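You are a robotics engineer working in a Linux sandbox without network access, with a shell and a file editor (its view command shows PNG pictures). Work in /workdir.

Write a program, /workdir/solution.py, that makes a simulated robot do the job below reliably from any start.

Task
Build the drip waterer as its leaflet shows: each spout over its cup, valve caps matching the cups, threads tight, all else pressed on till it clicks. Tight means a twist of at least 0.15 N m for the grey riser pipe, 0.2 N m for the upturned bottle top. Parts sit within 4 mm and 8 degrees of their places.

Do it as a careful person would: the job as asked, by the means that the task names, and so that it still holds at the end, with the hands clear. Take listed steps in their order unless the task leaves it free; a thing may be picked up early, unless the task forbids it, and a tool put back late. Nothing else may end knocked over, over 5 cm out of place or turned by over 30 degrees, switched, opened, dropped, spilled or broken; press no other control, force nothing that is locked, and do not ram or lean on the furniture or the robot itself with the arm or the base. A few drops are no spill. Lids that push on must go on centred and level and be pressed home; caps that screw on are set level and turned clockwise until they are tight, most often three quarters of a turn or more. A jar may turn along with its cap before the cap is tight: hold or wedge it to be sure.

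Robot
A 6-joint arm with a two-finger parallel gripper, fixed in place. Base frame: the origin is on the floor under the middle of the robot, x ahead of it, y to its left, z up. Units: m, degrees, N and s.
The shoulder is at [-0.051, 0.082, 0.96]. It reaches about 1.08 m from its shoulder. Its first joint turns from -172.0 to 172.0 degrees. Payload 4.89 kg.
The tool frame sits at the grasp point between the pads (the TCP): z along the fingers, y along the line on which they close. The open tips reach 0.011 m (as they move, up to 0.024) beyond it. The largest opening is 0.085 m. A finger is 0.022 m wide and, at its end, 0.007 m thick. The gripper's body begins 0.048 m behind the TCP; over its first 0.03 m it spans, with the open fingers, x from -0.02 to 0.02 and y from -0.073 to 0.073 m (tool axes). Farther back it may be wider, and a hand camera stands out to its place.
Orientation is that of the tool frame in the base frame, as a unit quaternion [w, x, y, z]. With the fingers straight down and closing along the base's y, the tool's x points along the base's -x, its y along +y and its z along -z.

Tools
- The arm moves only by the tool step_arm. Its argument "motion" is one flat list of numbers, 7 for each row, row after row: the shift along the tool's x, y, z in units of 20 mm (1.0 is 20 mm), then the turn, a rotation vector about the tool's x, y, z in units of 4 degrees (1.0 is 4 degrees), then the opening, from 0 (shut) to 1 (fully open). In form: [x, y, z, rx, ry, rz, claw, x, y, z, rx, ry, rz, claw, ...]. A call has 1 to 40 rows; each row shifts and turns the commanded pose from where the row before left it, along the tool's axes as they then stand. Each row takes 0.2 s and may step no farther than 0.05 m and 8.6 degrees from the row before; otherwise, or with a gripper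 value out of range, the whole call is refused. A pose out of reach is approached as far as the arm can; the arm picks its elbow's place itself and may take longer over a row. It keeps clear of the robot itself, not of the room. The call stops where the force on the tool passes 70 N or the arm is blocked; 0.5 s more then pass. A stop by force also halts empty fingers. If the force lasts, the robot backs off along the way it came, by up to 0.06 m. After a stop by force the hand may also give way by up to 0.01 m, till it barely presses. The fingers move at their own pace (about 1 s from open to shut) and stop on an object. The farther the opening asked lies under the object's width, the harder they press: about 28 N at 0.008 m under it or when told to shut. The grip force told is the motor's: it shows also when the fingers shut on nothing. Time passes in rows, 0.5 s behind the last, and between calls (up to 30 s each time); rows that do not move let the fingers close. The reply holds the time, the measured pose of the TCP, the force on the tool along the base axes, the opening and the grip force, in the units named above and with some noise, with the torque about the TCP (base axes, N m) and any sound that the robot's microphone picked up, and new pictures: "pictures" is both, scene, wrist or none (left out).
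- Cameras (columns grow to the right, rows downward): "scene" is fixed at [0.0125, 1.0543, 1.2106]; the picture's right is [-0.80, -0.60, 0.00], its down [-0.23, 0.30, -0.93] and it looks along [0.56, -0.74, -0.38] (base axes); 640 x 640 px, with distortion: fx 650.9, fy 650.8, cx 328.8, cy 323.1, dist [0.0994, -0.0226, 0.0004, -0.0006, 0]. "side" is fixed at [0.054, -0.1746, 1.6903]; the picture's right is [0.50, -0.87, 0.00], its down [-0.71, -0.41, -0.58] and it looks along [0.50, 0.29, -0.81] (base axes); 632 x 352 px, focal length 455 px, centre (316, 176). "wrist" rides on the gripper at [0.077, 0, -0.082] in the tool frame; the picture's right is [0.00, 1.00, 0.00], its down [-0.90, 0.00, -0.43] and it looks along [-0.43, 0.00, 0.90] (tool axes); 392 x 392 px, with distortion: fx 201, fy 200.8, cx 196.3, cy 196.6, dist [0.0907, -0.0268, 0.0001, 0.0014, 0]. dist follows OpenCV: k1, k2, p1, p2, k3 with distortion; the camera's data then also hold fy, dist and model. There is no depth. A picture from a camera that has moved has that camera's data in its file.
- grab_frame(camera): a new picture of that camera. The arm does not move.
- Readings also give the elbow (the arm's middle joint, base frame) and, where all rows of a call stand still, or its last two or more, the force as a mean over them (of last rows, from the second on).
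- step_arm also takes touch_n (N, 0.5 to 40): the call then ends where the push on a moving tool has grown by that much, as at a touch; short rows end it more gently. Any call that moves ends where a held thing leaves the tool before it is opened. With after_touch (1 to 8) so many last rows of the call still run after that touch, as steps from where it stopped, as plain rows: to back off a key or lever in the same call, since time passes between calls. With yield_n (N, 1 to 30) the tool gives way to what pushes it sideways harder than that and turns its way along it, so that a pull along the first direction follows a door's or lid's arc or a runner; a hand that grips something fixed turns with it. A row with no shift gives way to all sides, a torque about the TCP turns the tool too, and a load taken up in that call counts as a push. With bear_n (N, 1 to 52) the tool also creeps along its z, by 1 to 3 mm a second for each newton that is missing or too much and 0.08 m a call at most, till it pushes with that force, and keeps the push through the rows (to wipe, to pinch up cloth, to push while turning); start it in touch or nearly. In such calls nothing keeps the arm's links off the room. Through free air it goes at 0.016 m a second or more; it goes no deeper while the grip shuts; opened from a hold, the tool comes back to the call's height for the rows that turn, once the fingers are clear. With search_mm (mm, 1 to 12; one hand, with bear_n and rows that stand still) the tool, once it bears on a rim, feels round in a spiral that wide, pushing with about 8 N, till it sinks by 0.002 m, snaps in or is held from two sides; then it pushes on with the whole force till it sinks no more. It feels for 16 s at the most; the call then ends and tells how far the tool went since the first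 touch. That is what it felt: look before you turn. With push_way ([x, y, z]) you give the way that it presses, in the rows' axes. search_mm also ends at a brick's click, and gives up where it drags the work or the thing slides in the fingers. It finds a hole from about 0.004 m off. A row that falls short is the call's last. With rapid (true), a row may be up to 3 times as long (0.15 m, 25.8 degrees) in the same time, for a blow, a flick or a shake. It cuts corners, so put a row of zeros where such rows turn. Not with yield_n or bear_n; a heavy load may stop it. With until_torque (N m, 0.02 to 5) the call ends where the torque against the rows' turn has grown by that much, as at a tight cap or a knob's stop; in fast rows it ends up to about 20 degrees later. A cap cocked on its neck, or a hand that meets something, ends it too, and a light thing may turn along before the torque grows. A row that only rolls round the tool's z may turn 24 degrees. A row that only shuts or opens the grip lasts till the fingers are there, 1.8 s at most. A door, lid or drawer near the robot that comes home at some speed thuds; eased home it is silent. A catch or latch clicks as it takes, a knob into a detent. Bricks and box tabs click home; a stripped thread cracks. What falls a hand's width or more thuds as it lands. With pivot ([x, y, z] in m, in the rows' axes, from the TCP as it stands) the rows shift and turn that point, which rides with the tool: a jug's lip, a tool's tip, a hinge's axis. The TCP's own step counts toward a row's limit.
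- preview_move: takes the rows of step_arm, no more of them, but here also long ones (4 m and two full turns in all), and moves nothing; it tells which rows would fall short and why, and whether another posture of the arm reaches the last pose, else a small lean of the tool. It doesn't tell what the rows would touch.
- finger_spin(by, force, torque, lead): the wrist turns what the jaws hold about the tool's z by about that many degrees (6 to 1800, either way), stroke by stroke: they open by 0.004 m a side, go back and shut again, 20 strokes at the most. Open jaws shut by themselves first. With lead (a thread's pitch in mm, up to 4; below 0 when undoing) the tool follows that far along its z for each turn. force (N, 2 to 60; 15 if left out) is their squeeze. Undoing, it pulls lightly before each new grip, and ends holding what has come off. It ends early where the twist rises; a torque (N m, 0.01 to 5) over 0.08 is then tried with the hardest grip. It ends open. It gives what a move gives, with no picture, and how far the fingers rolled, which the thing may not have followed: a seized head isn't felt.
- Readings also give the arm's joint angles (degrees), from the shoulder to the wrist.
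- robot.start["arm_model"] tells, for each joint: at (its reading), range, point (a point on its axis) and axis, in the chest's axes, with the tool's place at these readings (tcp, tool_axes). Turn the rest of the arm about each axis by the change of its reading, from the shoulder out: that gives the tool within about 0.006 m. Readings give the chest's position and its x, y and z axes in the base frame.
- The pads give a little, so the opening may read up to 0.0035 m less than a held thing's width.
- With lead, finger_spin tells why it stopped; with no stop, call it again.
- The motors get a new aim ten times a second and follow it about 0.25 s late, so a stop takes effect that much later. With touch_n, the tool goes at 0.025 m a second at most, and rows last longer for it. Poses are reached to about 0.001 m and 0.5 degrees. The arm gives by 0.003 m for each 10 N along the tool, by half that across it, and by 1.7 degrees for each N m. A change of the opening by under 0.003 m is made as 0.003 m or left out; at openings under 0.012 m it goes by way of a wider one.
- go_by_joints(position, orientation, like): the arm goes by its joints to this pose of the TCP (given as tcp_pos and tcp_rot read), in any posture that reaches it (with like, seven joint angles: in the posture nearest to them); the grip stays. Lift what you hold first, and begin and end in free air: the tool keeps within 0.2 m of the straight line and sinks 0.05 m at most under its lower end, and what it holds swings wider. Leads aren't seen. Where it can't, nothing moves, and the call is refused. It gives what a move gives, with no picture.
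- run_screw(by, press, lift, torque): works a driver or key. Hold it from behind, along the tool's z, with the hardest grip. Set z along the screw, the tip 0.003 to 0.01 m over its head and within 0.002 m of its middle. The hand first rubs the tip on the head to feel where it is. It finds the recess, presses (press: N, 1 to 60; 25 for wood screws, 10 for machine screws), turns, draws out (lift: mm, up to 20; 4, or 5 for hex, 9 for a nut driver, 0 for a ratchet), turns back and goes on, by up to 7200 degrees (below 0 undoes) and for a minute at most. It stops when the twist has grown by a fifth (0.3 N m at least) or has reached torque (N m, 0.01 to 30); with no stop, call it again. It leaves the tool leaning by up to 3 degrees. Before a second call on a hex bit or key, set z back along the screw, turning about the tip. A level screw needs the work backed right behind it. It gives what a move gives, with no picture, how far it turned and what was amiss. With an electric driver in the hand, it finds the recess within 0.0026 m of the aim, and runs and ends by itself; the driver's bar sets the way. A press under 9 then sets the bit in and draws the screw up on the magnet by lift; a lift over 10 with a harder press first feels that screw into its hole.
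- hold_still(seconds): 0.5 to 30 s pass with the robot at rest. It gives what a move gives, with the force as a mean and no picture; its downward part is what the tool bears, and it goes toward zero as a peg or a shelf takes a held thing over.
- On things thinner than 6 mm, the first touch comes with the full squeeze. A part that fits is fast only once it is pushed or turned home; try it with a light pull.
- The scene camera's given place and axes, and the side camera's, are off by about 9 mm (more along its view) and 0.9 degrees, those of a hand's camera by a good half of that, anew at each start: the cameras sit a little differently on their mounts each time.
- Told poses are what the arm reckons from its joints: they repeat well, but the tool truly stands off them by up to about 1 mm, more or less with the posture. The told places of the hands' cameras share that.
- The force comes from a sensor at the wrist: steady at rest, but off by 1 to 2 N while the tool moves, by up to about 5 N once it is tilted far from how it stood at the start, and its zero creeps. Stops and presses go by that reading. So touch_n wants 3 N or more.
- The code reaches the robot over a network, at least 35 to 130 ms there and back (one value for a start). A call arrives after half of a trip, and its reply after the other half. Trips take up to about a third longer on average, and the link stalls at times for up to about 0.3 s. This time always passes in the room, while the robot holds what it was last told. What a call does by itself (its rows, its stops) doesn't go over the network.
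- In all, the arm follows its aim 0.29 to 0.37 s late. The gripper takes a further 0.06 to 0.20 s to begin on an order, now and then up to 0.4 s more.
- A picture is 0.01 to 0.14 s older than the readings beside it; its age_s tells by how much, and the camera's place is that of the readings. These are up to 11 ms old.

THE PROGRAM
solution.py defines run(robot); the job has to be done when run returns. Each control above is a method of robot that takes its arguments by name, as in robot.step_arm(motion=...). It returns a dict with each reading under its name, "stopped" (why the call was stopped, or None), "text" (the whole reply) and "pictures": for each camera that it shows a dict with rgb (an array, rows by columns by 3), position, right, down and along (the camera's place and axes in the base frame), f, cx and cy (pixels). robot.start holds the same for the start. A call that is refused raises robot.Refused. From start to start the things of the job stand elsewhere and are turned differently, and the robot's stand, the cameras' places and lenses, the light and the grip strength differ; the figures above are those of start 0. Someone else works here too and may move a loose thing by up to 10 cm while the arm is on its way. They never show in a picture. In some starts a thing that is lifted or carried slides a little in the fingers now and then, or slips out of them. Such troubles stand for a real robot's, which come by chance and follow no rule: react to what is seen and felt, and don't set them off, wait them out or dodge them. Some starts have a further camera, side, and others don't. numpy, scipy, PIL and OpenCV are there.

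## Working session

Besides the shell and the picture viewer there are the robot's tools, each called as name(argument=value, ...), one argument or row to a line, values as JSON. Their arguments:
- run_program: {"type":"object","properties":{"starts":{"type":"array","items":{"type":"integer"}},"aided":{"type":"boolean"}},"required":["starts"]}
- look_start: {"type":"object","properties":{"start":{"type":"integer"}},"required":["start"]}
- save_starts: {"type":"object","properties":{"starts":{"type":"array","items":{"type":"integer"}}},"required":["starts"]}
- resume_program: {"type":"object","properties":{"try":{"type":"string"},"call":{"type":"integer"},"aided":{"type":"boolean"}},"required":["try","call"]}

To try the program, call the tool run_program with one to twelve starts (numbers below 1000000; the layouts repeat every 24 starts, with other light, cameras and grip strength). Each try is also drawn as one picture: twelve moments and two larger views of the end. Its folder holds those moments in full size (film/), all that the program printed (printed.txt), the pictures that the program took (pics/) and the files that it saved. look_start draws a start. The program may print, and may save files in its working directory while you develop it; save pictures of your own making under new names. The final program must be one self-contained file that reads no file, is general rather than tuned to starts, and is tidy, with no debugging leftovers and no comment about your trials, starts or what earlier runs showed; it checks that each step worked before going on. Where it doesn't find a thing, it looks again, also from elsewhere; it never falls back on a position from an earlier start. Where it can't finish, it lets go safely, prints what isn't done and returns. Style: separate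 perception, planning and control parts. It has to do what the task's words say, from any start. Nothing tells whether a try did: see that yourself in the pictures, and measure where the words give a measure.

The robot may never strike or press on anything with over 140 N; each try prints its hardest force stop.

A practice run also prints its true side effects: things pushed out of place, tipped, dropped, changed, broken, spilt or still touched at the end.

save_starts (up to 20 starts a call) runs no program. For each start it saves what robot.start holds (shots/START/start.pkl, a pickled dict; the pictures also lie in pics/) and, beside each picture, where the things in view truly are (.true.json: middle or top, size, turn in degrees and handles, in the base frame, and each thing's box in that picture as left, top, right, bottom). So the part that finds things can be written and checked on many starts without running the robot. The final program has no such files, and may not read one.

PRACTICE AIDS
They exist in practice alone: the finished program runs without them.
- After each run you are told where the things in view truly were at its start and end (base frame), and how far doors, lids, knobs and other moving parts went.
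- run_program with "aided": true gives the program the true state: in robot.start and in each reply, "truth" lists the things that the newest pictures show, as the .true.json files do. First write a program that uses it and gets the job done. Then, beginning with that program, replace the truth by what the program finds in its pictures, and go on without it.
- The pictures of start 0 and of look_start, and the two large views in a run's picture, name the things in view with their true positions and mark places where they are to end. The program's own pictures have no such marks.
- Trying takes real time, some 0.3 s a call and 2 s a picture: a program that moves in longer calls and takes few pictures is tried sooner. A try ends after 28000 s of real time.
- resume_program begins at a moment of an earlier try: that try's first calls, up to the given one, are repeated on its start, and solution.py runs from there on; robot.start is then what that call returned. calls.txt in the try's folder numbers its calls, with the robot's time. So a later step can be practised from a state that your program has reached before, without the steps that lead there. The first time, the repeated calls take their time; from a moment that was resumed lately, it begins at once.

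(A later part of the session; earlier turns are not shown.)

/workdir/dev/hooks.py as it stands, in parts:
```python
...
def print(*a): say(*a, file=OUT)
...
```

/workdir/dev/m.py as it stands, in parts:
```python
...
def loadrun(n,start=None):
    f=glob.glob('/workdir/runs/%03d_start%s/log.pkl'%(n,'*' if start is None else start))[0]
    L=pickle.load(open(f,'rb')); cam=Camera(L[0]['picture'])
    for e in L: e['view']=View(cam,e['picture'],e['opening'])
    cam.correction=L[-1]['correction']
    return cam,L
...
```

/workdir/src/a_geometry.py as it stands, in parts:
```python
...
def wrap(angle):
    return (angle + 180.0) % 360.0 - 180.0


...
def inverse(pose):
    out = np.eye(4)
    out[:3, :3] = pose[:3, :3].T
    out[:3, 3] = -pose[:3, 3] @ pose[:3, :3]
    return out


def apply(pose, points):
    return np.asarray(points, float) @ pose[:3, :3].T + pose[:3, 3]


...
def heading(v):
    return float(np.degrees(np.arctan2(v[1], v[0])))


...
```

```bash
cd /workdir; ls runs/028_start108 runs/028_start108/film; ls runs/028_start108/pics | sed -n 1,400p | tr '\n' ' ' | cut -c1-3000; cat dev/see.py; cat dev/hooks.py
```

```text
runs/028_start108:
calls.txt
debug.txt
film
film.png
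log.pkl
pics
printed.txt
solution.py

runs/028_start108/film:
00_0s.png
01_57s.png
02_117s.png
03_239s.png
04_378s.png
05_587s.png
06_806s.png
07_1006s.png
08_1239s.png
09_1735s.png
10_2138s.png
11_2584s.png
000_scene.json 000_scene.png 000_side.json 000_side.png 000_wrist.json 000_wrist.png 006_wrist.json 006_wrist.png 009_wrist.json 009_wrist.png 013_wrist.json 013_wrist.png 016_wrist.json 016_wrist.png 020_wrist.json 020_wrist.png 023_wrist.json 023_wrist.png 027_wrist.json 027_wrist.png 030_wrist.json 030_wrist.png 034_wrist.json 034_wrist.png 037_wrist.json 037_wrist.png 041_wrist.json 041_wrist.png 044_wrist.json 044_wrist.png 048_wrist.json 048_wrist.png 052_wrist.json 052_wrist.png 055_wrist.json 055_wrist.png 059_wrist.json 059_wrist.png 062_wrist.json 062_wrist.png 066_wrist.json 066_wrist.png 069_wrist.json 069_wrist.png 074_wrist.json 074_wrist.png 077_wrist.json 077_wrist.png 081_wrist.json 081_wrist.png 084_wrist.json 084_wrist.png 088_wrist.json 088_wrist.png 092_wrist.json 092_wrist.png 095_wrist.json 095_wrist.png 1001_wrist.json 1001_wrist.png 100_wrist.json 100_wrist.png 1047_wrist.json 1047_wrist.png 1050_wrist.json 1050_wrist.png 1053_wrist.json 1053_wrist.png 1056_wrist.json 1056_wrist.png 1059_wrist.json 1059_wrist.png 1063_wrist.json 1063_wrist.png 106_wrist.json 106_wrist.png 1070_wrist.json 1070_wrist.png 1073_wrist.json 1073_wrist.png 1076_wrist.json 1076_wrist.png 1079_wrist.json 1079_wrist.png 1082_wrist.json 1082_wrist.png 1085_wrist.json 1085_wrist.png 1088_wrist.json 1088_wrist.png 1092_wrist.json 1092_wrist.png 1097_wrist.json 1097_wrist.png 1108_wrist.json 1108_wrist.png 1111_wrist.json 1111_wrist.png 1114_wrist.json 1114_wrist.png 1117_wrist.json 1117_wrist.png 1120_wrist.json 1120_wrist.png 1123_wrist.json 1123_wrist.png 1126_wrist.json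 1126_wrist.png 1129_wrist.json 1129_wrist.png 1132_wrist.json 1132_wrist.png 1135_wrist.json 1135_wrist.png 1138_wrist.json 1138_wrist.png 1141_wrist.json 1141_wrist.png 1144_wrist.json 1144_wrist.png 1147_wrist.json 1147_wrist.png 1150_wrist.json 1150_wrist.png 1153_wrist.json 1153_wrist.png 1156_wrist.json 1156_wrist.png 1159_wrist.json 1159_wrist.png 115_wrist.json 115_wrist.png 1163_wrist.json 1163_wrist.png 1166_wrist.json 1166_wrist.png 1173_wrist.json 1173_wrist.png 1176_wrist.json 1176_wrist.png 1179_wrist.json 1179_wrist.png 1182_wrist.json 1182_wrist.png 1185_wrist.json 1185_wrist.png 1188_wrist.json 1188_wrist.png 118_wrist.json 118_wrist.png 1192_wrist.json 1192_wrist.png 1195_wrist.json 1195_wrist.png 1198_wrist.json 1198_wrist.png 1202_wrist.json 1202_wrist.png 1206_wrist.json 1206_wrist.png 1210_wrist.json 1210_wrist.png 1214_wrist.json 1214_wrist.png 1218_wrist.json 1218_wrist.png 1222_wrist.json 1222_wrist.png 1225_wrist.json 1225_wrist.png 1228_wrist.json 1228_wrist.png 122_wrist.json 122_wrist.png 1231_wrist.json 1231_wrist.png 1234_wrist.json 1234_wrist.png 1237_wrist.json 1237_wrist.png 1240_wrist.json 1240_wrist.png 1243_wrist.json 1243_wrist.png 1246_wrist.json 1246_wrist.png 1249_wrist.json 1249_wrist.png 1253_wrist.json 1253_wrist.png 1256_wrist.json 1256_wrist.png 1259_wrist.json 1259_wrist.png 125_wrist.json 125_wrist.png 1263_wrist.json 1263_wrist.png 126
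# see.py run:start:call:name[:scale] ...   overlay of the believed pose on logged views
exec(open('/workdir/dev/m.py').read())
ims=[]; cache={}; cols=3; size=220
for a in sys.argv[1:]:
    if a.startswith('c='): cols=int(a[2:]); continue
    if a.startswith('s='): size=int(a[2:]); continue
    r,s,calls,name,*sc_=a.split(':')
    if (r,s) not in cache: cache[r,s]=loadrun(int(r),int(s))
    cam,L=cache[r,s]
    for c in calls.split(','):
        e=min(L,key=lambda e:abs(e['call']-int(c))); sc=scene_of(e); v=e['view']
        if name=='all': im=cv2.resize(overlay(sc,v,2),(2*size,2*size),interpolation=cv2.INTER_AREA)
        else:
            p=[t for t in sc.things if t.name.startswith(name.replace('_',' '))][-1 if name.endswith("'") else 0]; P=v.tool@e['hold'] if e['held']==p.name else p.pose
            pts=apply(P,outline(p.kind,P,v,sc.solids(p))[0]); im=draw(v,pts,float(sc_[0]) if sc_ else 3,size,apply(P,p.kind.centre)).copy()
        cv2.putText(im,'%s #%d %s'%(s,e['call'],e['by'][0][:10]),(4,14),0,0.45,(0,255,255),1); ims.append(im)
tile(ims,cols)


# ---- development hooks
import pickle, time, traceback
np.set_printoptions(precision=4, suppress=True, linewidth=250, legacy='1.25')
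LOG, TRUTH, STATE, MAXPICS = [], [], {}, 420
OUT = open('debug.txt', 'w', buffering=1); say = print
def print(*a): say(*a, file=OUT)
def DEBUG(*a): print('  %.0fs #%d' % (STATE['job'].arm.reading['time_s'], STATE['calls']), *a)
def SNAP(scout):
    if STATE['aided']: scout.look()
def true_centre(thing, pose):
    n = thing.name
    key = {'riser pipe': 'pipe', 'drain cap': 'drain', 'bottle top': 'bottle'}.get(n, n)
    if n.endswith('cup'): key = n.split()[0] + ' succ'
    if n.endswith('spout'): key = 'spout'
    c = [t for t in TRUTH if key in t['name']]
    mine = apply(pose, {'succ': [0.009, 0, 0.037], 'spout': [0.0285, 0, 0.055], 'base': [0, 0, 0.029]}.get(key.split()[-1], thing.kind.centre))
    return (min(c, key=lambda t: np.linalg.norm(t['centre'] - mine)) if c else None), mine
def ERR(thing, pose):
    if pose is None: return 'NONE'
    t, mine = true_centre(thing, pose)
    if t is None: return ''
    yaw = '' if thing.kind.symmetric else ' yaw %.1f' % wrap(heading(pose[:3, 0]) - t['yaw'] + 90 * (thing.kind is SPOUT))
    return 'ERR %s tilt %.0f/%d%s' % (((mine - t['centre']) * 1000).round(1), angle_between(pose[:3, 2], Z), t['tilt'], yaw)
class Spy:
    def __init__(s, robot): s.r, s.start, s.Refused = robot, robot.start, robot.Refused
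    def __getattr__(s, name):
        def call(**k):
            r = getattr(s.r, name)(**k); STATE['calls'] += 1
            if name == 'grab_frame':
                TRUTH[:] = r.get('truth') or []; j = STATE['job']
                if len(LOG) > MAXPICS: raise KeyboardInterrupt
                import sys
                f = sys._getframe(); names = []
                while f: names.append(f.f_code.co_name); f = f.f_back
                LOG.append(dict(call=STATE['calls'], by=names[3:7], picture=r['pictures']['wrist'], opening=j.arm.opening, truth=list(TRUTH), poses=[t.pose for t in j.scene.things],
                                correction=j.scout.camera.correction, hold=j.hand.hold, held=j.hand.part and j.hand.part.name, table=(j.scene.level, j.scene.low, j.scene.high)))
            elif name == 'preview_move':
                if 'short' in r['text']: DEBUG('PREVIEW', r['text'][:200])
            else:
                extra = [l for l in r['text'].splitlines() if l.split(':')[0] not in ('time_s', 'tcp_pos', 'tcp_rot', 'ft_force', 'torque', 'opening', 'finger_force', 'joint angles', 'elbow', 'chest position', 'chest axes', 'mean force') and not l.startswith('joints allow') and 'changed by as much' not in l]
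                if extra: DEBUG('TEXT', ' | '.join(extra)[:300])
            return r
        return call
def run(robot):
    t0 = time.time(); STATE.update(calls=0, aided='truth' in robot.start)
    job = STATE['job'] = Job(Spy(robot))
    try: job.run()
    except BaseException: print(traceback.format_exc())
    pickle.dump(LOG, open('log.pkl', 'wb'))
    for f in (print, say): f('END', [p.name for p in job.scene.parts if not p.fixed], 'robot %.0fs real %.0fs cpu %.0fs pics %d' % (job.arm.reading['time_s'], time.time() - t0, time.process_time(), len(LOG)))
```

```bash
cd /workdir; python dev/see.py 28:108:338,341,346,376,424:red_cup\'s:2.2 28:108:588,591,596,609:yellow_cup\'s:2.2 28:108:621,624,629:blue_cup\'s:2.2 c=4 s=330
```

```text
(no output)
```

View /workdir/v/a.png

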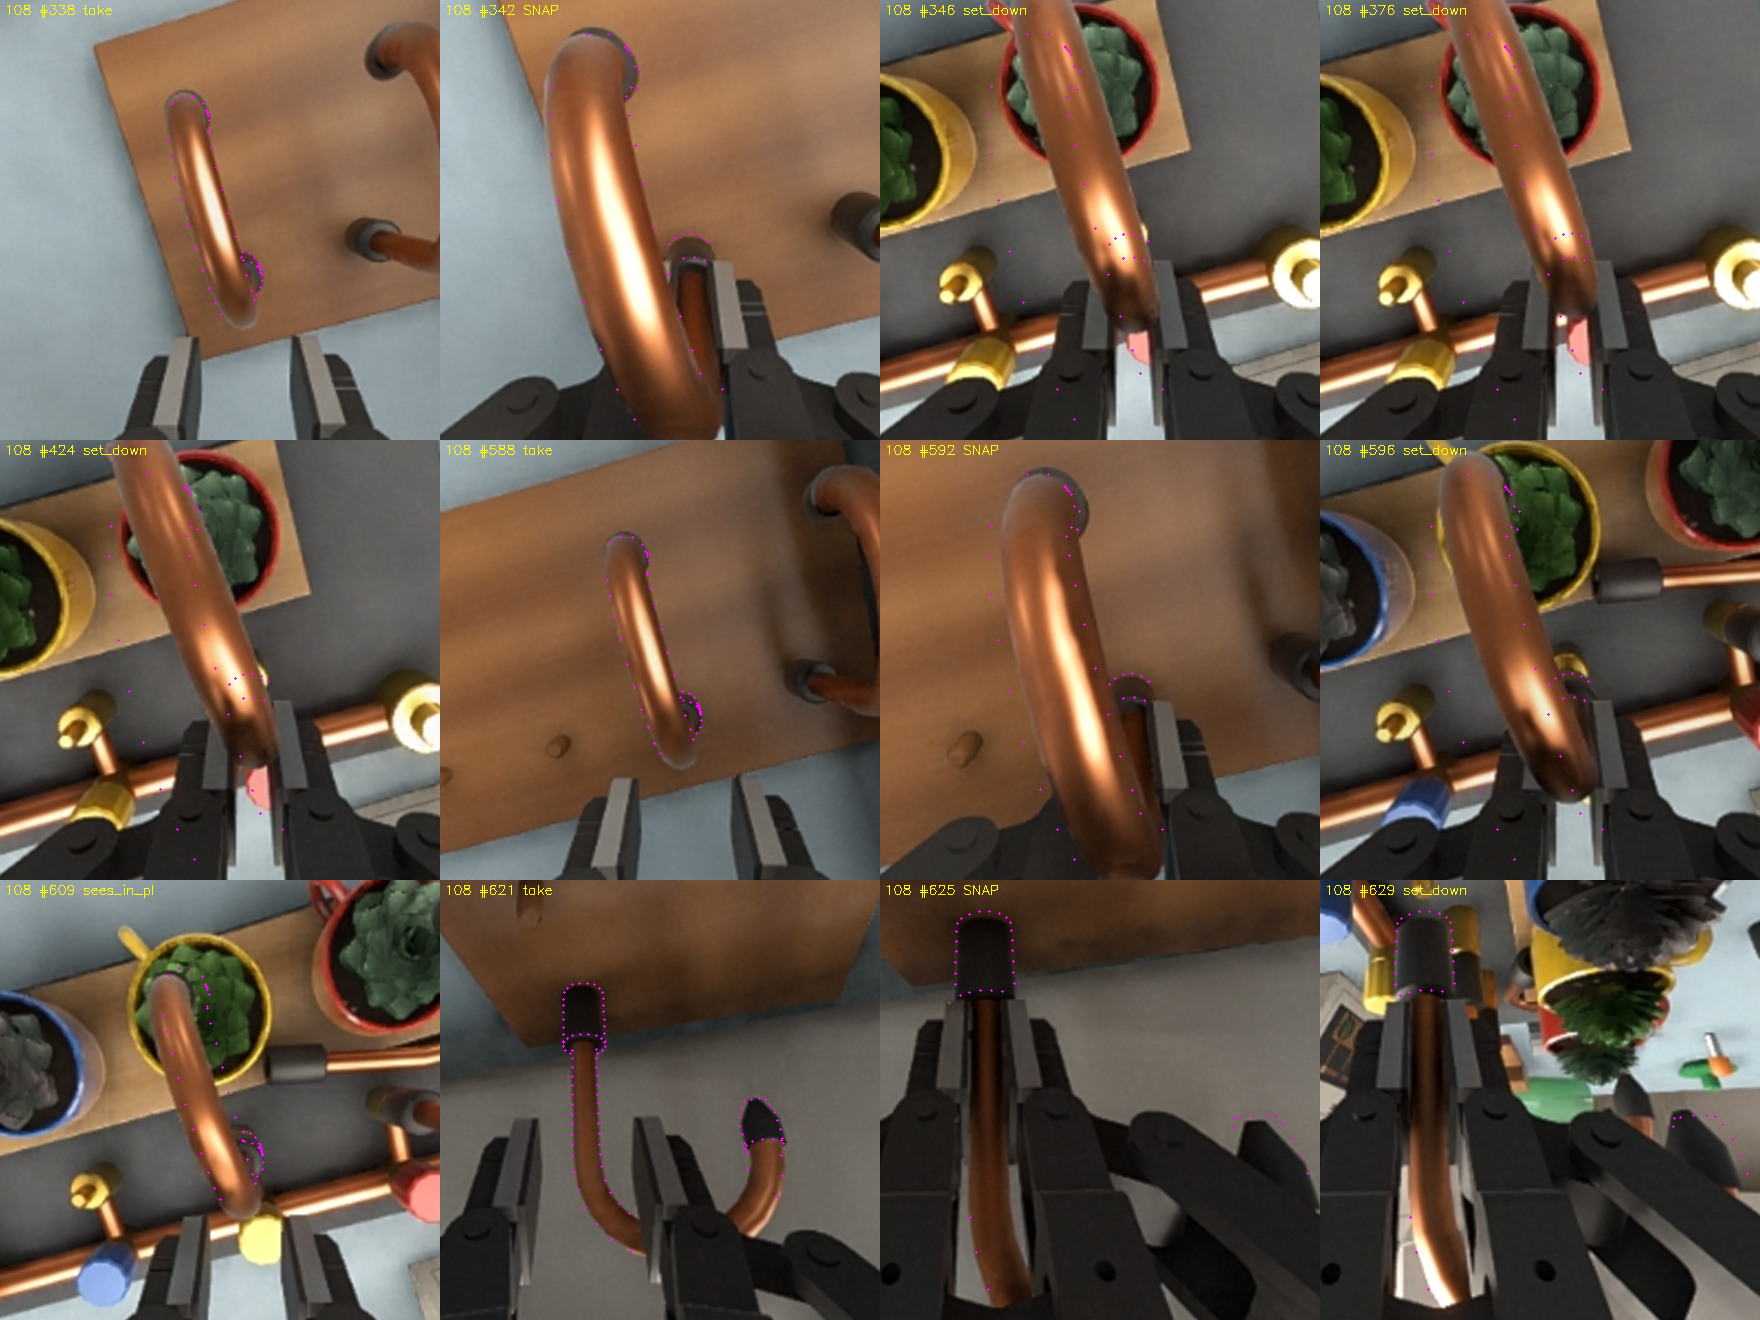

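```bash
cd /workdir; cat dev/m.py; cat > dev/t12.py <<'E'
# in-hand shifts of spouts: believed vs truth at set_down pictures
exec(open('/workdir/dev/m.py').read())
import glob
for d in sorted(glob.glob('/workdir/runs/0'+sys.argv[1]+'_start*')):
    s=int(d.split('start')[1])
    try: cam,L=loadrun(int(d.split('/')[-1][:3]),s)
    except Exception as e: continue
    for e in L:
        if e['held'] and 'spout' in e['held'] and e['by'][0].startswith('set_down'):
            P=e['view'].tool@e['hold']; c=[t for t in e['truth'] if 'spout' in t['name']]
            if not c: continue
            mine=apply(P,[0.0285,0,0.055]); t=min(c,key=lambda t:np.linalg.norm(t['centre']-mine))
            off=P[:3,:3].T@(t['centre']-mine)*1000; yaw=wrap(t['yaw']-heading(P[:3,0])-90)
            if np.linalg.norm(off)>2.5 or abs(yaw)>2.5 or t['tilt']>2: print(d[-12:],e['call'],e['held'][:6],off.round(1),'tilt',t['tilt'],'yaw %.1f'%yaw, 'tool y in part',(inverse(e['hold'])[:3,1]).round(2))
E
python dev/t12.py '2[5-8]'
```

```text
import sys,pickle,glob,time; sys.path.insert(0,'/workdir'); sys.path.insert(0,'/workdir/dev')
SRC=sorted(glob.glob('/workdir/src/*.py'),key=lambda f:f.replace('a2_','az_').replace('/a_','/aa_'))
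exec(compile(''.join(open(f).read() for f in SRC),'all','exec'))
np.set_printoptions(precision=4,suppress=True,linewidth=200)
LOGS={int(f.split('start')[1].split('/')[0]):f for f in glob.glob('/workdir/runs/01[67]_start*/log.pkl')}
def load(f):
    L=pickle.load(open(LOGS.get(f,f),'rb')); cam=Camera(L[0][2]); V=[]; T={}
    for tag,d,p,t in L:
        v=View(cam,p,d['opening']); v.tag=tag; v.truth=t; V.append(v)
        for x in t or []: T[(x['name'],tuple(x['centre']))]=x
    return cam,V,list(T.values())
def tile(ims,cols,f='v/a.png'):
    h=max(i.shape[0] for i in ims); w=max(i.shape[1] for i in ims)
    M=np.zeros(((len(ims)+cols-1)//cols*h,cols*w,3),np.uint8)
    for k,i in enumerate(ims): M[k//cols*h:k//cols*h+i.shape[0],k%cols*w:k%cols*w+i.shape[1]]=i
    cv2.imwrite('/workdir/'+f,M)
def draw(v,P,scale=3,crop=None,at=None):
    im=cv2.resize(v.rgb[...,::-1],None,fx=scale,fy=scale,interpolation=cv2.INTER_CUBIC)
    uv=v.project(P) if len(P) else np.zeros((0,2))
    for u in (uv+0.5)*scale-0.5:
        if abs(u).max()<5000: cv2.circle(im,(int(round(u[0])),int(round(u[1]))),1,(255,0,255),-1)
    if crop:
        m=(((np.median(uv,0) if at is None else v.project(np.array([at]))[0])+.5)*scale).astype(int); im=cv2.copyMakeBorder(im,crop,crop,crop,crop,0); m=np.clip(m,0,int(392*scale)); im=im[m[1]:m[1]+2*crop,m[0]:m[0]+2*crop]
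    return im
def true_pose(t):
    n=t['name']; c=np.array(t['centre'])
    if 'cup' in n: return flat(c[0],c[1],0.72,t['yaw'])@shift(-0.009)
    if 'spout' in n: return flat(c[0],c[1],0.732,t['yaw']-90)@shift(-0.0285)
    if t['tilt']>4: 
        P=turn(Z,t['yaw'])@turn(Y,t['tilt']); return shift(*c)@P@shift(0,0,-(0.055 if 'pipe' in n else 0.0205))
    return flat(c[0],c[1],t['foot_top_z'][0],t['yaw'])
def DEBUG(*a):
    if VERB: print('   ',*a)
VERB=False; STATE={}
def truth_for(th,T):
    key={'riser pipe':'pipe','base':'base','strainer':'strainer','drain cap':'drain'}.get(th.name)
    if th.name.endswith('cup'): key=th.name.split()[0]+' succ'
    if 'valve' in th.name: key=th.name
    if 'spout' in th.name and 'rack' not in th.name: key='spout'
    c=[t for t in T if key and key in t['name']]
    if not c or th.pose is None: return None
    return min((true_pose(t) for t in c),key=lambda P:np.linalg.norm(P[:3,3]-th.pose[:3,3]))
def err(th,T):
    P=truth_for(th,T)
    if P is None: return ''
    return ' err %s tilt %.1f yaw %.1f'%(np.round((th.centre-apply(P,th.kind.centre))*1000,1),angle_between(P[:3,2],th.pose[:3,2]),0 if th.kind.symmetric else wrap(heading(th.pose[:3,0])-heading(P[:3,0])))
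def overlay(sc,v,scale=2):
    P=[apply(t.pose,outline(t.kind,t.pose,v,sc.solids(t))[0]) for t in sc.things if t.pose is not None]
    im=cv2.resize(v.rgb[...,::-1],None,fx=scale,fy=scale,interpolation=cv2.INTER_CUBIC)
    for u in np.round((v.project(np.concatenate(P))+0.5)*scale-0.5).astype(int):
        if 0<=u.min() and u.max()<392*scale: im[u[1],u[0]]=(255,0,255)
    return im
def loadrun(n,start=None):
    f=glob.glob('/workdir/runs/%03d_start%s/log.pkl'%(n,'*' if start is None else start))[0]
    L=pickle.load(open(f,'rb')); cam=Camera(L[0]['picture'])
    for e in L: e['view']=View(cam,e['picture'],e['opening'])
    cam.correction=L[-1]['correction']
    return cam,L
def scene_of(e):
    sc=Scene(); sc.level,sc.low,sc.high=e['table']
    for t,p in zip(sc.things,e['poses']): t.pose=p
    return sc
def named(sc,n): return [t for t in sc.things if t.name==n][0]
def ERR(*a): return ''
/027_start19 366 red cu [ 2.2 -1.6  0.2] tilt 0 yaw -0.5 tool y in part [ 0.5  -0.87  0.  ]
/027_start19 393 yellow [ 1.7 -2.6  2.5] tilt 1 yaw -1.9 tool y in part [ 0.26 -0.97  0.  ]
/027_start73 336 red cu [ 1.2 -0.5 -6.4] tilt 4 yaw -3.9 tool y in part [ 0.5  -0.87  0.  ]
/027_start73 415 white  [-1.5  0.7  1.9] tilt 1 yaw -0.0 tool y in part [-0. -1.  0.]
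/027_start77 407 yellow [ 2.4 -0.9  0.3] tilt 1 yaw 0.4 tool y in part [-0.26 -0.97  0.  ]
/027_start78 431 blue c [ 1.9 -0.1 -0.5] tilt 4 yaw -0.4 tool y in part [ 0.26 -0.97  0.  ]
/027_start78 466 white  [ 2.3 -0.1 -1.7] tilt 4 yaw -0.3 tool y in part [-0. -1.  0.]
/027_start79 325 red cu [ 2.7  0.5 -2.2] tilt 4 yaw -0.0 tool y in part [ 0.5  -0.87  0.  ]
/027_start92 525 yellow [ 0.5 -2.1  1.8] tilt 0 yaw -1.3 tool y in part [0.5  0.87 0.  ]
/027_start92 552 blue c [ 1.2 -2.1 -8.8] tilt 2 yaw -1.4 tool y in part [0.5  0.87 0.  ]
028_start100 394 blue c [ 0.9  1.  -0.9] tilt 4 yaw 0.4 tool y in part [ 0.26 -0.97  0.  ]
028_start102 340 red cu [ 0.5  0.4 -2.9] tilt 3 yaw 1.5 tool y in part [ 0.5  -0.87  0.  ]
028_start102 393 blue c [ 2.2  0.4 -2.1] tilt 5 yaw -0.4 tool y in part [ 0.26 -0.97  0.  ]
028_start107 350 red cu [ 1.7  0.7 -1.5] tilt 5 yaw 0.4 tool y in part [ 0.5  -0.87  0.  ]
028_start107 385 yellow [ 1.7 -0.3  2.1] tilt 1 yaw -0.6 tool y in part [ 0.26 -0.97  0.  ]
028_start108 346 red cu [  7.2  -2.2 -12.7] tilt 16 yaw 0.8 tool y in part [-0.26 -0.97  0.  ]
028_start108 376 red cu [  7.2  -0.5 -14.5] tilt 21 yaw 2.7 tool y in part [-0.26 -0.97  0.  ]
028_start108 424 red cu [  5.9   0.5 -12.9] tilt 19 yaw 4.7 tool y in part [-0.26 -0.97  0.  ]
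028_start108 596 yellow [  4.9  -0.3 -11.8] tilt 6 yaw 2.4 tool y in part [-0.26 -0.97  0.  ]
028_start108 629 blue c [-0.2 -4.3 -1.3] tilt 6 yaw -7.5 tool y in part [ 0.97 -0.26  0.  ]
028_start108 659 blue c [ 0.  -4.8  0.7] tilt 6 yaw -7.3 tool y in part [ 0.97 -0.26  0.  ]
028_start112 391 blue c [ 1.7  0.6 -2.1] tilt 4 yaw -0.4 tool y in part [ 0.26 -0.97  0.  ]
028_start112 417 white  [ 1.2  0.2 -2.4] tilt 6 yaw -0.4 tool y in part [-0. -1.  0.]
028_start112 447 white  [ 2.1 -0.  -3.2] tilt 7 yaw -0.8 tool y in part [-0. -1.  0.]
028_start116 374 yellow [ 0.9 -1.6 -9.6] tilt 2 yaw -0.6 tool y in part [0.5  0.87 0.  ]
/028_start99 446 white  [ 1.9  0.6 -2.6] tilt 6 yaw 0.5 tool y in part [-0. -1.  0.]
```

```bash
cd /workdir; cat src/e_perceive.py src/d_view.py
```

```text
class Thing:
    """A part or a piece of furniture, with its pose and how well the pictures bore that out.

    clicked: it was heard to click home. fixed: it is in its place for good.
    failures: how often its handling went wrong. in_vain: how often it did since the part was last in the hand.
    missed: the tool's poses at which the fingers failed to take it.
    """

    def __init__(self, name, kind, place=None, joint=None, beneath=None):
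        self.name, self.kind, self.place, self.joint, self.beneath = name, kind, place, joint, beneath
        self.pose, self.quality = None, 0.0
        self.clicked = self.fixed = False
        self.failures, self.in_vain, self.missed = 0, 0, []

    def trade_with(self, twin):
        """Swaps what is known of two like parts; each keeps its name and its place in the waterer."""
        for field in ("pose", "quality", "failures", "in_vain", "missed"):
            vars(self)[field], vars(twin)[field] = vars(twin)[field], vars(self)[field]

    @property
    def upset(self):
        """Whether it may have fallen over."""
        return self.failures > 0

    @property
    def solids(self):
        return self.kind.solids.moved(self.pose)

    @property
    def centre(self):
        return apply(self.pose, self.kind.centre)


def visible(kind, pose, view, others, trace):
    """For each shape, what trace(shape, eye) gives, kept where the view shows it, in the model's frame."""
    back = inverse(pose)
    eye = apply(back, view.eye)
    screen = Solids.join([others, view.hand]).moved(back)
    found = []
    for shape in kind.shapes:
        columns = trace(shape, eye)
        keep = view.camera.inside(view.project(apply(pose, columns[0])))
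        rest = Solids.join([screen, *(s.solids for s in kind.shapes if s is not shape)])
        keep[keep] = ~rest.hide(columns[0][keep] + 0.003 * unit(eye - columns[0][keep]), eye)
        found.append([column[keep] for column in columns])
    return found


def outline(kind, pose, view, others):
    """The points of the outline that the view shows, with their tangents, weights and colours."""
    traced = visible(kind, pose, view, others, lambda shape, eye: shape.outline(eye))
    colours = np.repeat([shape.colour for shape in kind.shapes], [len(row[0]) for row in traced])
    points, tangents, weights = (np.concatenate(column) for column in zip(*traced))
    return [column[weights > 0] for column in (points, tangents, weights, colours)]


def skin(kind, pose, view, others):
    traced = visible(kind, pose, view, others, lambda shape, eye: [shape.skin(eye)])
    return [(shape.colour, points) for shape, (points,) in zip(kind.shapes, traced) if len(points)]


SLIDING = np.eye(6)[[0, 1, 5]]
LEVEL = np.eye(6)[[0, 1, 2, 5]]
FREE = np.eye(6)


def fit(kind, pose, views, others, freedom, reaches=(3, 2, 1.5), calibrate=False, by_colour=False):
    """Moves the model, by the twists in freedom about its centre, till its outline lies on the pictures' edges.

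    With calibrate the correction of the camera's mount is fitted along with it, helped by the open fingertips.
    With by_colour the borders of the model's colours stand in for the edges: less exact, but found from afar.
    """
    camera, count = views[0].camera, len(freedom) + 6 * calibrate
    stiffness = np.r_[np.abs(freedom) @ [1e4, 1e4, 1e4, 10, 10, 10], [1e4, 1e4, 1e4, 1e3, 1e3, 1e3] * calibrate]

    def changed(x):
        centre = shift(*apply(pose, kind.centre))
        moved = centre @ twist(x[:len(freedom)] @ freedom) @ inverse(centre) @ pose
        return moved, camera.correction @ twist(x[len(freedom):]) if calibrate else camera.correction

    def misses(x):
        moved, correction = changed(x)
        frames = [view.told @ correction for view, *_ in found]
        frames = [inverse(frame) @ (view.tool if points is tips else moved) for frame, (view, points, *_) in zip(frames, found)]
        return np.concatenate([((camera.pixels(apply(frame, points)) - edge) * normal).sum(axis=1)
                               for frame, (_, points, edge, normal, _) in zip(frames, found)])

    traced, traced_at, (tips, tip_runs) = None, pose, fingertip_edges()
    for reach in reaches:
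        if traced is None or gap(pose, traced_at)[0] > 0.004 or gap(pose, traced_at)[1] > 3:
            traced, traced_at = [(view, *outline(kind, pose, view, others)) for view in views], pose
        found = []
        for view, points, tangents, weights, colours in traced:
            if len(points):
                placed = apply(pose, points), tangents @ pose[:3, :3].T, reach
                edge, normal, _, strength = view.borders(*placed, colours) if by_colour else view.edges(*placed)
                found.append((view, points, edge, normal, weights * strength))
            if calibrate and reach <= 4:
                edge, normal, _, strength = view.edges(apply(view.tool, tips), tip_runs @ view.tool[:3, :3].T, reach)
                found.append((view, tips, edge, normal, 0.5 * strength))
        if not found:
            break
        miss, x = misses(np.zeros(count)), np.zeros(count)
        slopes = np.stack([(misses(step) - miss) / 1e-5 for step in np.eye(count) * 1e-5], axis=1)
        trust = np.concatenate([row[-1] for row in found]) * (np.abs(slopes).max(axis=1) < 1e5)
        for scale in reach * np.array([1, 0.6, 0.4, 0.25, 0.2, 0.2]):
            weight = trust / (1 + ((miss + slopes @ x) / scale) ** 2)
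            x = -np.linalg.solve(slopes.T @ (slopes * weight[:, None]) + np.diag(stiffness), slopes.T @ (weight * miss))
        pose, camera.correction = changed(x)
    return pose


def agreement(kind, pose, views, others):
    """The share of the outline that lies on edges, the share of the skin in its colour, and how much shows."""
    edge_sum = edge_count = colour_sum = colour_count = 0.0
    for view in views:
        points, tangents, weights, _ = outline(kind, pose, view, others)
        if len(points):
            _, _, offset, strength = view.edges(apply(pose, points), tangents @ pose[:3, :3].T, 3)
            edge_sum += weights @ (np.minimum(2 * strength, 1) * np.exp(-(offset / 1.2) ** 2))
            edge_count += weights.sum()
        for colour, points in skin(kind, pose, view, others):
            colour_sum += view.likeness(colour, view.project(apply(pose, points))).sum()
            colour_count += len(points)
    return edge_sum / (edge_count + 1e-9), colour_sum / (colour_count + 1e-9), edge_count


def apart(kind, pose, other):
    """How far two poses of a part differ at its ends."""
    ends = np.r_[[(0, 0, 0), kind.top * Z], kind.spheres[:, :3] * ([0, 0, 1] if kind.symmetric else 1)]
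    return np.linalg.norm(apply(pose, ends) - apply(other, ends), axis=1).max()


class PlanView:
    """Maps of where a colour lies at a given height, fused from several views."""

    def __init__(self, views, low, high, cell):
        self.views, self.cell, self.sighted, self.shares = views, cell, {}, {}
        axes = (np.arange(a, b, cell) for a, b in zip(low, high))
        self.grid = np.stack(np.meshgrid(*axes, [0.0], indexing="ij"), axis=-1)[:, :, 0]

    def sightings(self, z):
        """For each view the cells that it shows, their pixels and their weights."""
        if z not in self.sighted:
            points, rows = self.grid + z * Z, []
            for view in self.views:
                pixels = view.project(points).astype(np.float32)
                seen = view.camera.inside(pixels) & (sample(view.camera.past_hand(view.opening_mm), pixels) > 0.99)
                if seen.any():
                    distance = np.linalg.norm(view.eye - points[seen], axis=1)
                    rows.append((view, seen, pixels[seen], (view.eye[2] - z) ** 2 / distance ** 4))
            self.sighted = {z: rows}
        return self.sighted[z]

    def share(self, colour, z):
        if (colour, z) not in self.shares:
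            total, weights = np.zeros((2, *self.grid.shape[:2]), np.float32)
            for view, seen, pixels, weight in self.sightings(z):
                total[seen] += weight * view.likeness(colour, pixels)
                weights[seen] += weight
            self.shares[colour, z] = total / (weights + 1e-6)
        return self.shares[colour, z]

    def slim_share(self, colour, z, width):
        """The same without the patches that are too broad for a thing of that width."""
        if (colour, z, width) not in self.shares:
            size = int((1.3 * width + 0.015) / self.cell) | 1
            self.shares[colour, z, width] = cv2.morphologyEx(self.share(colour, z), cv2.MORPH_TOPHAT, np.ones((size, size)))
        return self.shares[colour, z, width]

    def matches(self, kind, pose, layers, level):
        """A map of how well the model, so turned and on a face at that level, fits the colours."""
        reach = np.ceil((kind.radius + 0.015) / self.cell)
        steps = np.arange(-reach, reach + 1) * self.cell
        window = np.stack(np.meshgrid(steps, steps, [0.0], indexing="ij"), axis=-1).reshape(-1, 3)
        score = 1.0
        for colour, height in layers:
            distance = kind.colours[colour].moved(pose).distance(window + height * Z).reshape(len(steps), -1)
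            inside, around = distance < 0.001, (distance > 0.006) & (distance < 0.015)
            kernel = inside / inside.sum() - 0.8 * around / around.sum()
            slim = self.slim_share(colour, level + height, kind.width)
            response = cv2.filter2D(slim, -1, kernel, borderType=cv2.BORDER_CONSTANT)
            score = score * np.maximum(response, 0) ** (1 / len(layers))
        return score

    def candidates(self, kind, level, taken, count):
        """The scores and the resting poses that fit the colours best, the best first."""
        found = []
        for rest, layers, yaw_step in (row for row in kind.rests if row[1]):
            poses = [turn(Z, yaw) @ rest for yaw in np.arange(0, 360, yaw_step)]
            scores = np.array([self.matches(kind, pose, layers, level) for pose in poses])
            best = scores.max(axis=0)
            cells = best > 0.08
            best[cells] *= taken.distance(self.grid[cells] + (level + layers[0][1]) * Z) > 0
            peaks = (best == cv2.dilate(best, np.ones((9, 9)))) & (best > 0.08)
            for i, j in np.argwhere(peaks)[np.argsort(-best[peaks])[:count]]:
                k = scores[:, i, j].argmax()
                for pose in [poses[k], poses[k - len(poses) // 2]][:len(poses)]:
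                    found.append((best[i, j], shift(*self.grid[i, j] + level * Z) @ pose))
        return sorted(found, key=lambda row: -row[0])

    def volumes(self, kind, level, taken):
        """For each colour of the model, how surely it fills the cells over the table that are not taken."""
        layers = []
        for z in level + np.arange(0, 0.13, self.cell):
            shares = np.array([cv2.morphologyEx(self.slim_share(colour, z, kind.width), cv2.MORPH_CLOSE, None) ** 2
                               for colour in kind.colours])
            shares *= np.clip(sum(row[1] * np.float32(0.5) for row in self.sightings(z)) - 0.25, 0, 1)
            cells = shares.max(axis=0) > 0.1
            near = taken.only(np.abs(taken.poses[:, 2, 3] - z) < taken.halves.max(axis=1) + 0.005)
            shares[:, cells] *= near.distance(self.grid[cells] + z * Z) > 0.002
            layers.append(shares)
            self.shares.clear()
        return np.stack(layers, axis=-1)

    def tumbled(self, kind, level, taken, count):
        """The same for any attitude and height: the best of many random guesses, each improved step by step."""
        volumes, origin = self.volumes(kind, level, taken), self.grid[0, 0] + level * Z
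        clouds = [shape.solids.spheres()[:, :3] - kind.centre for shape in kind.shapes]
        clouds = [cloud[::len(cloud) // 16 + 1] for cloud in clouds]
        points, sizes = np.concatenate(clouds), [len(cloud) for cloud in clouds]
        colours = np.repeat([list(kind.colours).index(shape.colour) for shape in kind.shapes], sizes)
        weights = np.repeat([np.ptp(cloud, axis=0).max() + 0.01 for cloud in clouds] / np.array(sizes), sizes)
        random = np.random.default_rng(0)

        def scores(turns, centres):
            cells = np.rint((points @ turns.transpose(0, 2, 1) + centres[:, None] - origin) / self.cell).astype(int)
            within = np.clip(cells, 0, np.array(volumes.shape[1:]) - 1)
            values = volumes[(colours, *within.transpose(2, 0, 1))] * (cells == within).all(axis=2) - (cells[..., 2] < 0)
            return values @ weights / weights.sum()

        def jitter(number, spread):
            return Rotation.from_rotvec(random.normal(0, 1, (number, 3)) * spread).as_matrix()

        main, number = np.bincount(colours).argmax(), 30000
        odds = volumes[main].ravel().astype(float) ** 3 + 1e-12
        anchors = np.unravel_index(random.choice(len(odds), number, p=odds / odds.sum()), volumes.shape[1:])
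        rests = np.array([rest[:3, :3] for rest, _, _ in kind.rests])
        turns = jitter(number, 9 * Z) @ jitter(number, random.choice([0.1, 0.1, 2], (number, 1))) @ random.choice(rests, number)
        arms = np.einsum("nij,nj->ni", turns, random.choice(points[colours == main], number))
        centres = origin + np.transpose(anchors) * self.cell - arms
        best = np.argsort(-scores(turns, centres))[:1500]
        for spread in np.geomspace(1.5, 0.2, 20):
            turns, centres = np.repeat(turns[best], 24, axis=0), np.repeat(centres[best], 24, axis=0)
            spreads = spread * (np.arange(len(turns)) % 24 > 0)[:, None]
            turns = jitter(len(turns), 0.15 * spreads) @ turns
            centres += random.normal(0, 0.004, centres.shape) * spreads
            values = scores(turns, centres)
            best = values.reshape(-1, 24).argmax(axis=1) + np.arange(0, len(turns), 24)
            best = best[np.argsort(-values[best])[:int(0.88 * len(best))]]
        found = []
        for i in best:
            pose = np.eye(4)
            pose[:3] = np.c_[turns[i], centres[i] - turns[i] @ kind.centre]
            if len(found) < count and values[i] > 0.1 and all(apart(kind, pose, other) > 0.02 for _, other in found):
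                found.append((values[i], pose))
        return found


# ======================================================================================
# Perception
# ======================================================================================

TABLE_RGB = np.array([0.665, 0.75, 0.833])

# Hue, saturation and brightness (the table's is 0.83) as (low, high, softness), in light balanced on the table.
COLOURS = {
    "table": ((198, 220, 8), (0.16, 0.32, 0.04), (0.3, 9, 0.15)),
    "red": ((346, 367, 8), (0.38, 1, 0.15), (0.2, 9, 0.1)),
    "orange": ((18, 30, 6), (0.58, 1, 0.2), (0.68, 9, 0.2)),
    "yellow": ((43, 68, 4), (0.27, 1, 0.1), (0.25, 9, 0.1)),
    "green": ((115, 172, 15), (0.2, 1, 0.08), (0.33, 9, 0.12)),
    "blue": ((213, 232, 5), (0.46, 1, 0.14), (0.2, 9, 0.1)),
    "white": ((0, 360, 1), (0, 0.11, 0.05), (0.6, 9, 0.3)),
    "grey": ((0, 360, 1), (0, 0.12, 0.04), (0.35, 0.8, 0.15)),
    "steel": ((0, 360, 1), (0, 0.13, 0.04), (0, 9, 0.1)),
    "paper": ((0, 360, 1), (0, 0.12, 0.04), (0.2, 9, 0.15)),
    "black": ((0, 360, 1), (0, 0.5, 0.15), (0, 0.36, 0.22)),
    "slate": ((0, 360, 1), (0, 0.15, 0.06), (0.2, 0.52, 0.12)),
    "plant": ((0, 360, 1), (0, 1, 0.1), (0, 0.38, 0.18)),
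    "tray": ((28, 38, 4), (0.27, 0.55, 0.1), (0.7, 9, 0.2)),
    "wood": ((12, 27, 4), (0.25, 0.7, 0.1), (0.3, 9, 0.15)),
    "brass": ((35, 55, 8), (0.25, 1, 0.15), (0.2, 9, 0.1)),
    "copper": ((14, 28, 6), (0.3, 1, 0.15), (0.3, 9, 0.1)),
}


def told_pose(picture):
    u, _, vt = np.linalg.svd(np.array([picture["right"], picture["down"], picture["along"]], float).T)
    pose = shift(*picture["position"])
    pose[:3, :3] = u @ vt
    return pose


def sample(image, pixels, interpolation=cv2.INTER_LINEAR):
    """The image's values at a grid or a list of pixels."""
    count = pixels.size // 2
    grid = np.resize(pixels.astype(np.float32), (count // 256 + 1, 256, 2))
    values = cv2.remap(image, grid, None, interpolation, borderMode=cv2.BORDER_REPLICATE)
    return values.reshape(-1, *image.shape[2:])[:count].reshape(pixels.shape[:-1] + image.shape[2:])


class Camera:
    """The wrist camera: its lens, and what is learnt about its mount and its colours."""

    def __init__(self, picture):
        self.matrix = np.array([[picture["f"], 0, picture["cx"]], [0, picture.get("fy", picture["f"]), picture["cy"]],
                                [0, 0, 1]], float)
        self.distortion = np.array(picture.get("dist", np.zeros(5)), float)
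        self.size = np.array(picture["rgb"].shape[1::-1])
        self.correction = np.eye(4)
        self.table_tints = []

    def pixels(self, points):
        """Where points of the camera's frame show; those far outside the view go far outside the picture."""
        depth = np.maximum(points[..., 2], 1e-4)
        x, y = points[..., 0] / depth, points[..., 1] / depth
        r2 = np.minimum(x * x + y * y, 2.5)
        k1, k2, p1, p2, k3 = self.distortion
        gain = 1 + r2 * (k1 + r2 * (k2 + r2 * k3))
        u, v = x * gain + 2 * p1 * x * y + p2 * (r2 + 2 * x * x), y * gain + p1 * (r2 + 2 * y * y) + 2 * p2 * x * y
        pixels = np.stack([u, v], axis=-1) * self.matrix.diagonal()[:2] + self.matrix[:2, 2]
        return np.where((r2 < 2.5)[..., None], pixels, -1000.0)

    def inside(self, pixels, border=4):
        return ((pixels > border) & (pixels < self.size - 1 - border)).all(axis=-1)

    @functools.lru_cache(maxsize=None)
    def past_hand(self, opening_mm):
        """A mask of the pixels that surely look past the gripper."""
        grid = np.stack(np.meshgrid(*(np.linspace(0, n - 1, n // 4) for n in self.size)), axis=-1)
        rays = cv2.undistortPoints(grid.reshape(-1, 1, 2), self.matrix, self.distortion).reshape(-1, 2)
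        far = apply(CAMERA_MOUNT, 0.2 * np.c_[rays, np.ones(len(rays))])
        hidden = hand_solids(opening_mm).grown(0.005).hide(far, CAMERA_MOUNT[:3, 3])
        return cv2.resize((~hidden).reshape(grid.shape[:2]).astype(np.float32), tuple(self.size))


class View:
    """One picture of the wrist camera."""

    def __init__(self, camera, picture, opening):
        self.camera, self.told, self.opening_mm = camera, told_pose(picture), round(opening * 1000)
        self.tool = self.told @ inverse(CAMERA_MOUNT)
        self.hand = hand_solids(self.opening_mm).grown(0.0012).moved(self.tool)
        self.rgb = picture["rgb"]
        small = cv2.resize(self.rgb, None, fx=0.25, fy=0.25, interpolation=cv2.INTER_AREA).astype(np.float32) + 1
        self.light, self.tints = small[..., 1], np.log(small / small[..., 1:2])
        self.note_table_tint()

    def table_pixels(self, tint):
        return (np.linalg.norm(self.tints - tint, axis=2) < 0.05) & (self.light > 60)

    def note_table_tint(self):
        """The table is the bluest of the large faces."""
        blueness = np.where(self.light > 60, self.tints[..., 2] - self.tints[..., 0], -1)
        table = np.abs(blueness - np.percentile(blueness, 92)) < 0.02
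        for _ in range(3):
            table = self.table_pixels(np.median(self.tints[table], axis=0)) if table.any() else table
        if table.mean() > 0.15 or not self.camera.table_tints:
            self.camera.table_tints.append(np.median(self.tints[table], axis=0))

    def gains(self):
        """A coarse map of the gains that give the table its known colour, in light and in shade."""
        tint = np.median(self.camera.table_tints, axis=0)
        table = cv2.erode(self.table_pixels(tint).astype(np.float32), np.ones((3, 3)))
        light = (np.sum(table * self.light) + 50 * 180) / (table.sum() + 50)
        for spread in (16, 5):
            lit, share = (cv2.GaussianBlur(image, (0, 0), spread) for image in (table * self.light, table))
            light = (lit + 0.04 * light) / (share + 0.04)
        return (TABLE_RGB / np.exp(tint) / light[..., None]).astype(np.float32)

    def image(self):
        return cv2.GaussianBlur(self.rgb.astype(np.float32), (0, 0), 0.6)

    def slender(self):
        """From 0 to 1, how much each pixel stands out from its surroundings, as a thin bar does."""
        around = cv2.medianBlur(np.ascontiguousarray(self.rgb), 27).astype(np.float32)
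        contrast = np.linalg.norm(self.rgb - around, axis=2) / (around.mean(axis=2) + 20)
        return np.clip(cv2.GaussianBlur(contrast, (0, 0), 1.5) / 0.18 - 0.4, 0, 1)

    @property
    def pose(self):
        return self.told @ self.camera.correction

    @property
    def eye(self):
        return self.pose[:3, 3]

    def project(self, points):
        return self.camera.pixels(apply(inverse(self.pose), points))

    def likeness(self, colour, pixels):
        """From 0 to 1, how well the picture shows that colour at these pixels."""
        rgb = sample(self.image, pixels) * sample(self.gains, pixels / 4 - 0.5)
        hsv = cv2.cvtColor(rgb.reshape(1, -1, 3), cv2.COLOR_RGB2HSV).reshape(rgb.shape)
        ranges = np.array(COLOURS[colour], np.float32)
        off = hsv - ranges[:, :2].mean(axis=1)
        off[..., 0] = wrap(off[..., 0])
        alike = np.clip(1 - (np.abs(off) - (ranges[:, 1] - ranges[:, 0]) / 2) / ranges[:, 2], 0, 1).prod(axis=-1)
        return alike * sample(self.slender, pixels) if colour == "copper" else alike

    def across(self, points, tangents):
        """The pixels of outline points, the outline's run there and its outward normal."""
        pixels = self.project(points)
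        run = unit(self.project(points + 1e-4 * tangents) - pixels)
        return pixels, run, run[:, ::-1] * [-1, 1]

    def borders(self, points, tangents, reach, colours):
        """Like edges, for the places where each point's colour ends."""
        pixels, _, normal = self.across(points, tangents)
        steps = np.arange(-reach - 3, reach + 3.1)
        probes = pixels[:, None] + normal[:, None] * steps[:, None]
        profile = np.zeros(probes.shape[:2])
        for colour in set(colours):
            profile[colours == colour] = self.likeness(colour, probes[colours == colour])
        sums = np.cumsum(profile, axis=1)
        drops = (2 * sums[:, 3:-3] - sums[:, :-6] - sums[:, 6:]) / 3
        best = np.argmax(drops + 0.1 * (sums[:, 3:-3] - 0.5 * steps[3:-3]) - 0.02 * np.abs(steps[3:-3]), axis=1)
        offset = steps[best + 3] + 0.5
        return pixels + normal * offset[:, None], normal, offset, np.maximum(drops[np.arange(len(best)), best], 0)

    def edges(self, points, tangents, reach):
        """The nearest strong edge across each outline point: its pixel, the normal, its distance and a weight."""
        pixels, run, normal = self.across(points, tangents)
        steps = np.arange(-reach - 1, reach + 1.01, 0.25)
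        probes = pixels[:, None] + normal[:, None] * steps[:, None]
        profile = sum(sample(self.image, probes + k * run[:, None], cv2.INTER_CUBIC) for k in (-1, 0, 1)) / 3
        slope, steps = np.linalg.norm(profile[:, 4:] - profile[:, :-4], axis=2), steps[2:-2]
        peak = slope[:, 1:-1] * (slope[:, 1:-1] >= np.maximum(slope[:, 2:], slope[:, :-2]))
        best = np.argmax(peak * np.exp(-(steps[1:-1] / reach) ** 2), axis=1)
        rows = np.arange(len(points))
        before, at, after = (slope[rows, best + k] for k in range(3))
        offset = steps[best + 1] + np.clip((before - after) / (before - 2 * at + after - 1e-9) / 8, -0.25, 0.25)
        return pixels + normal * offset[:, None], normal, offset, np.clip((peak[rows, best] - 3) / 10, 0, 1)
```

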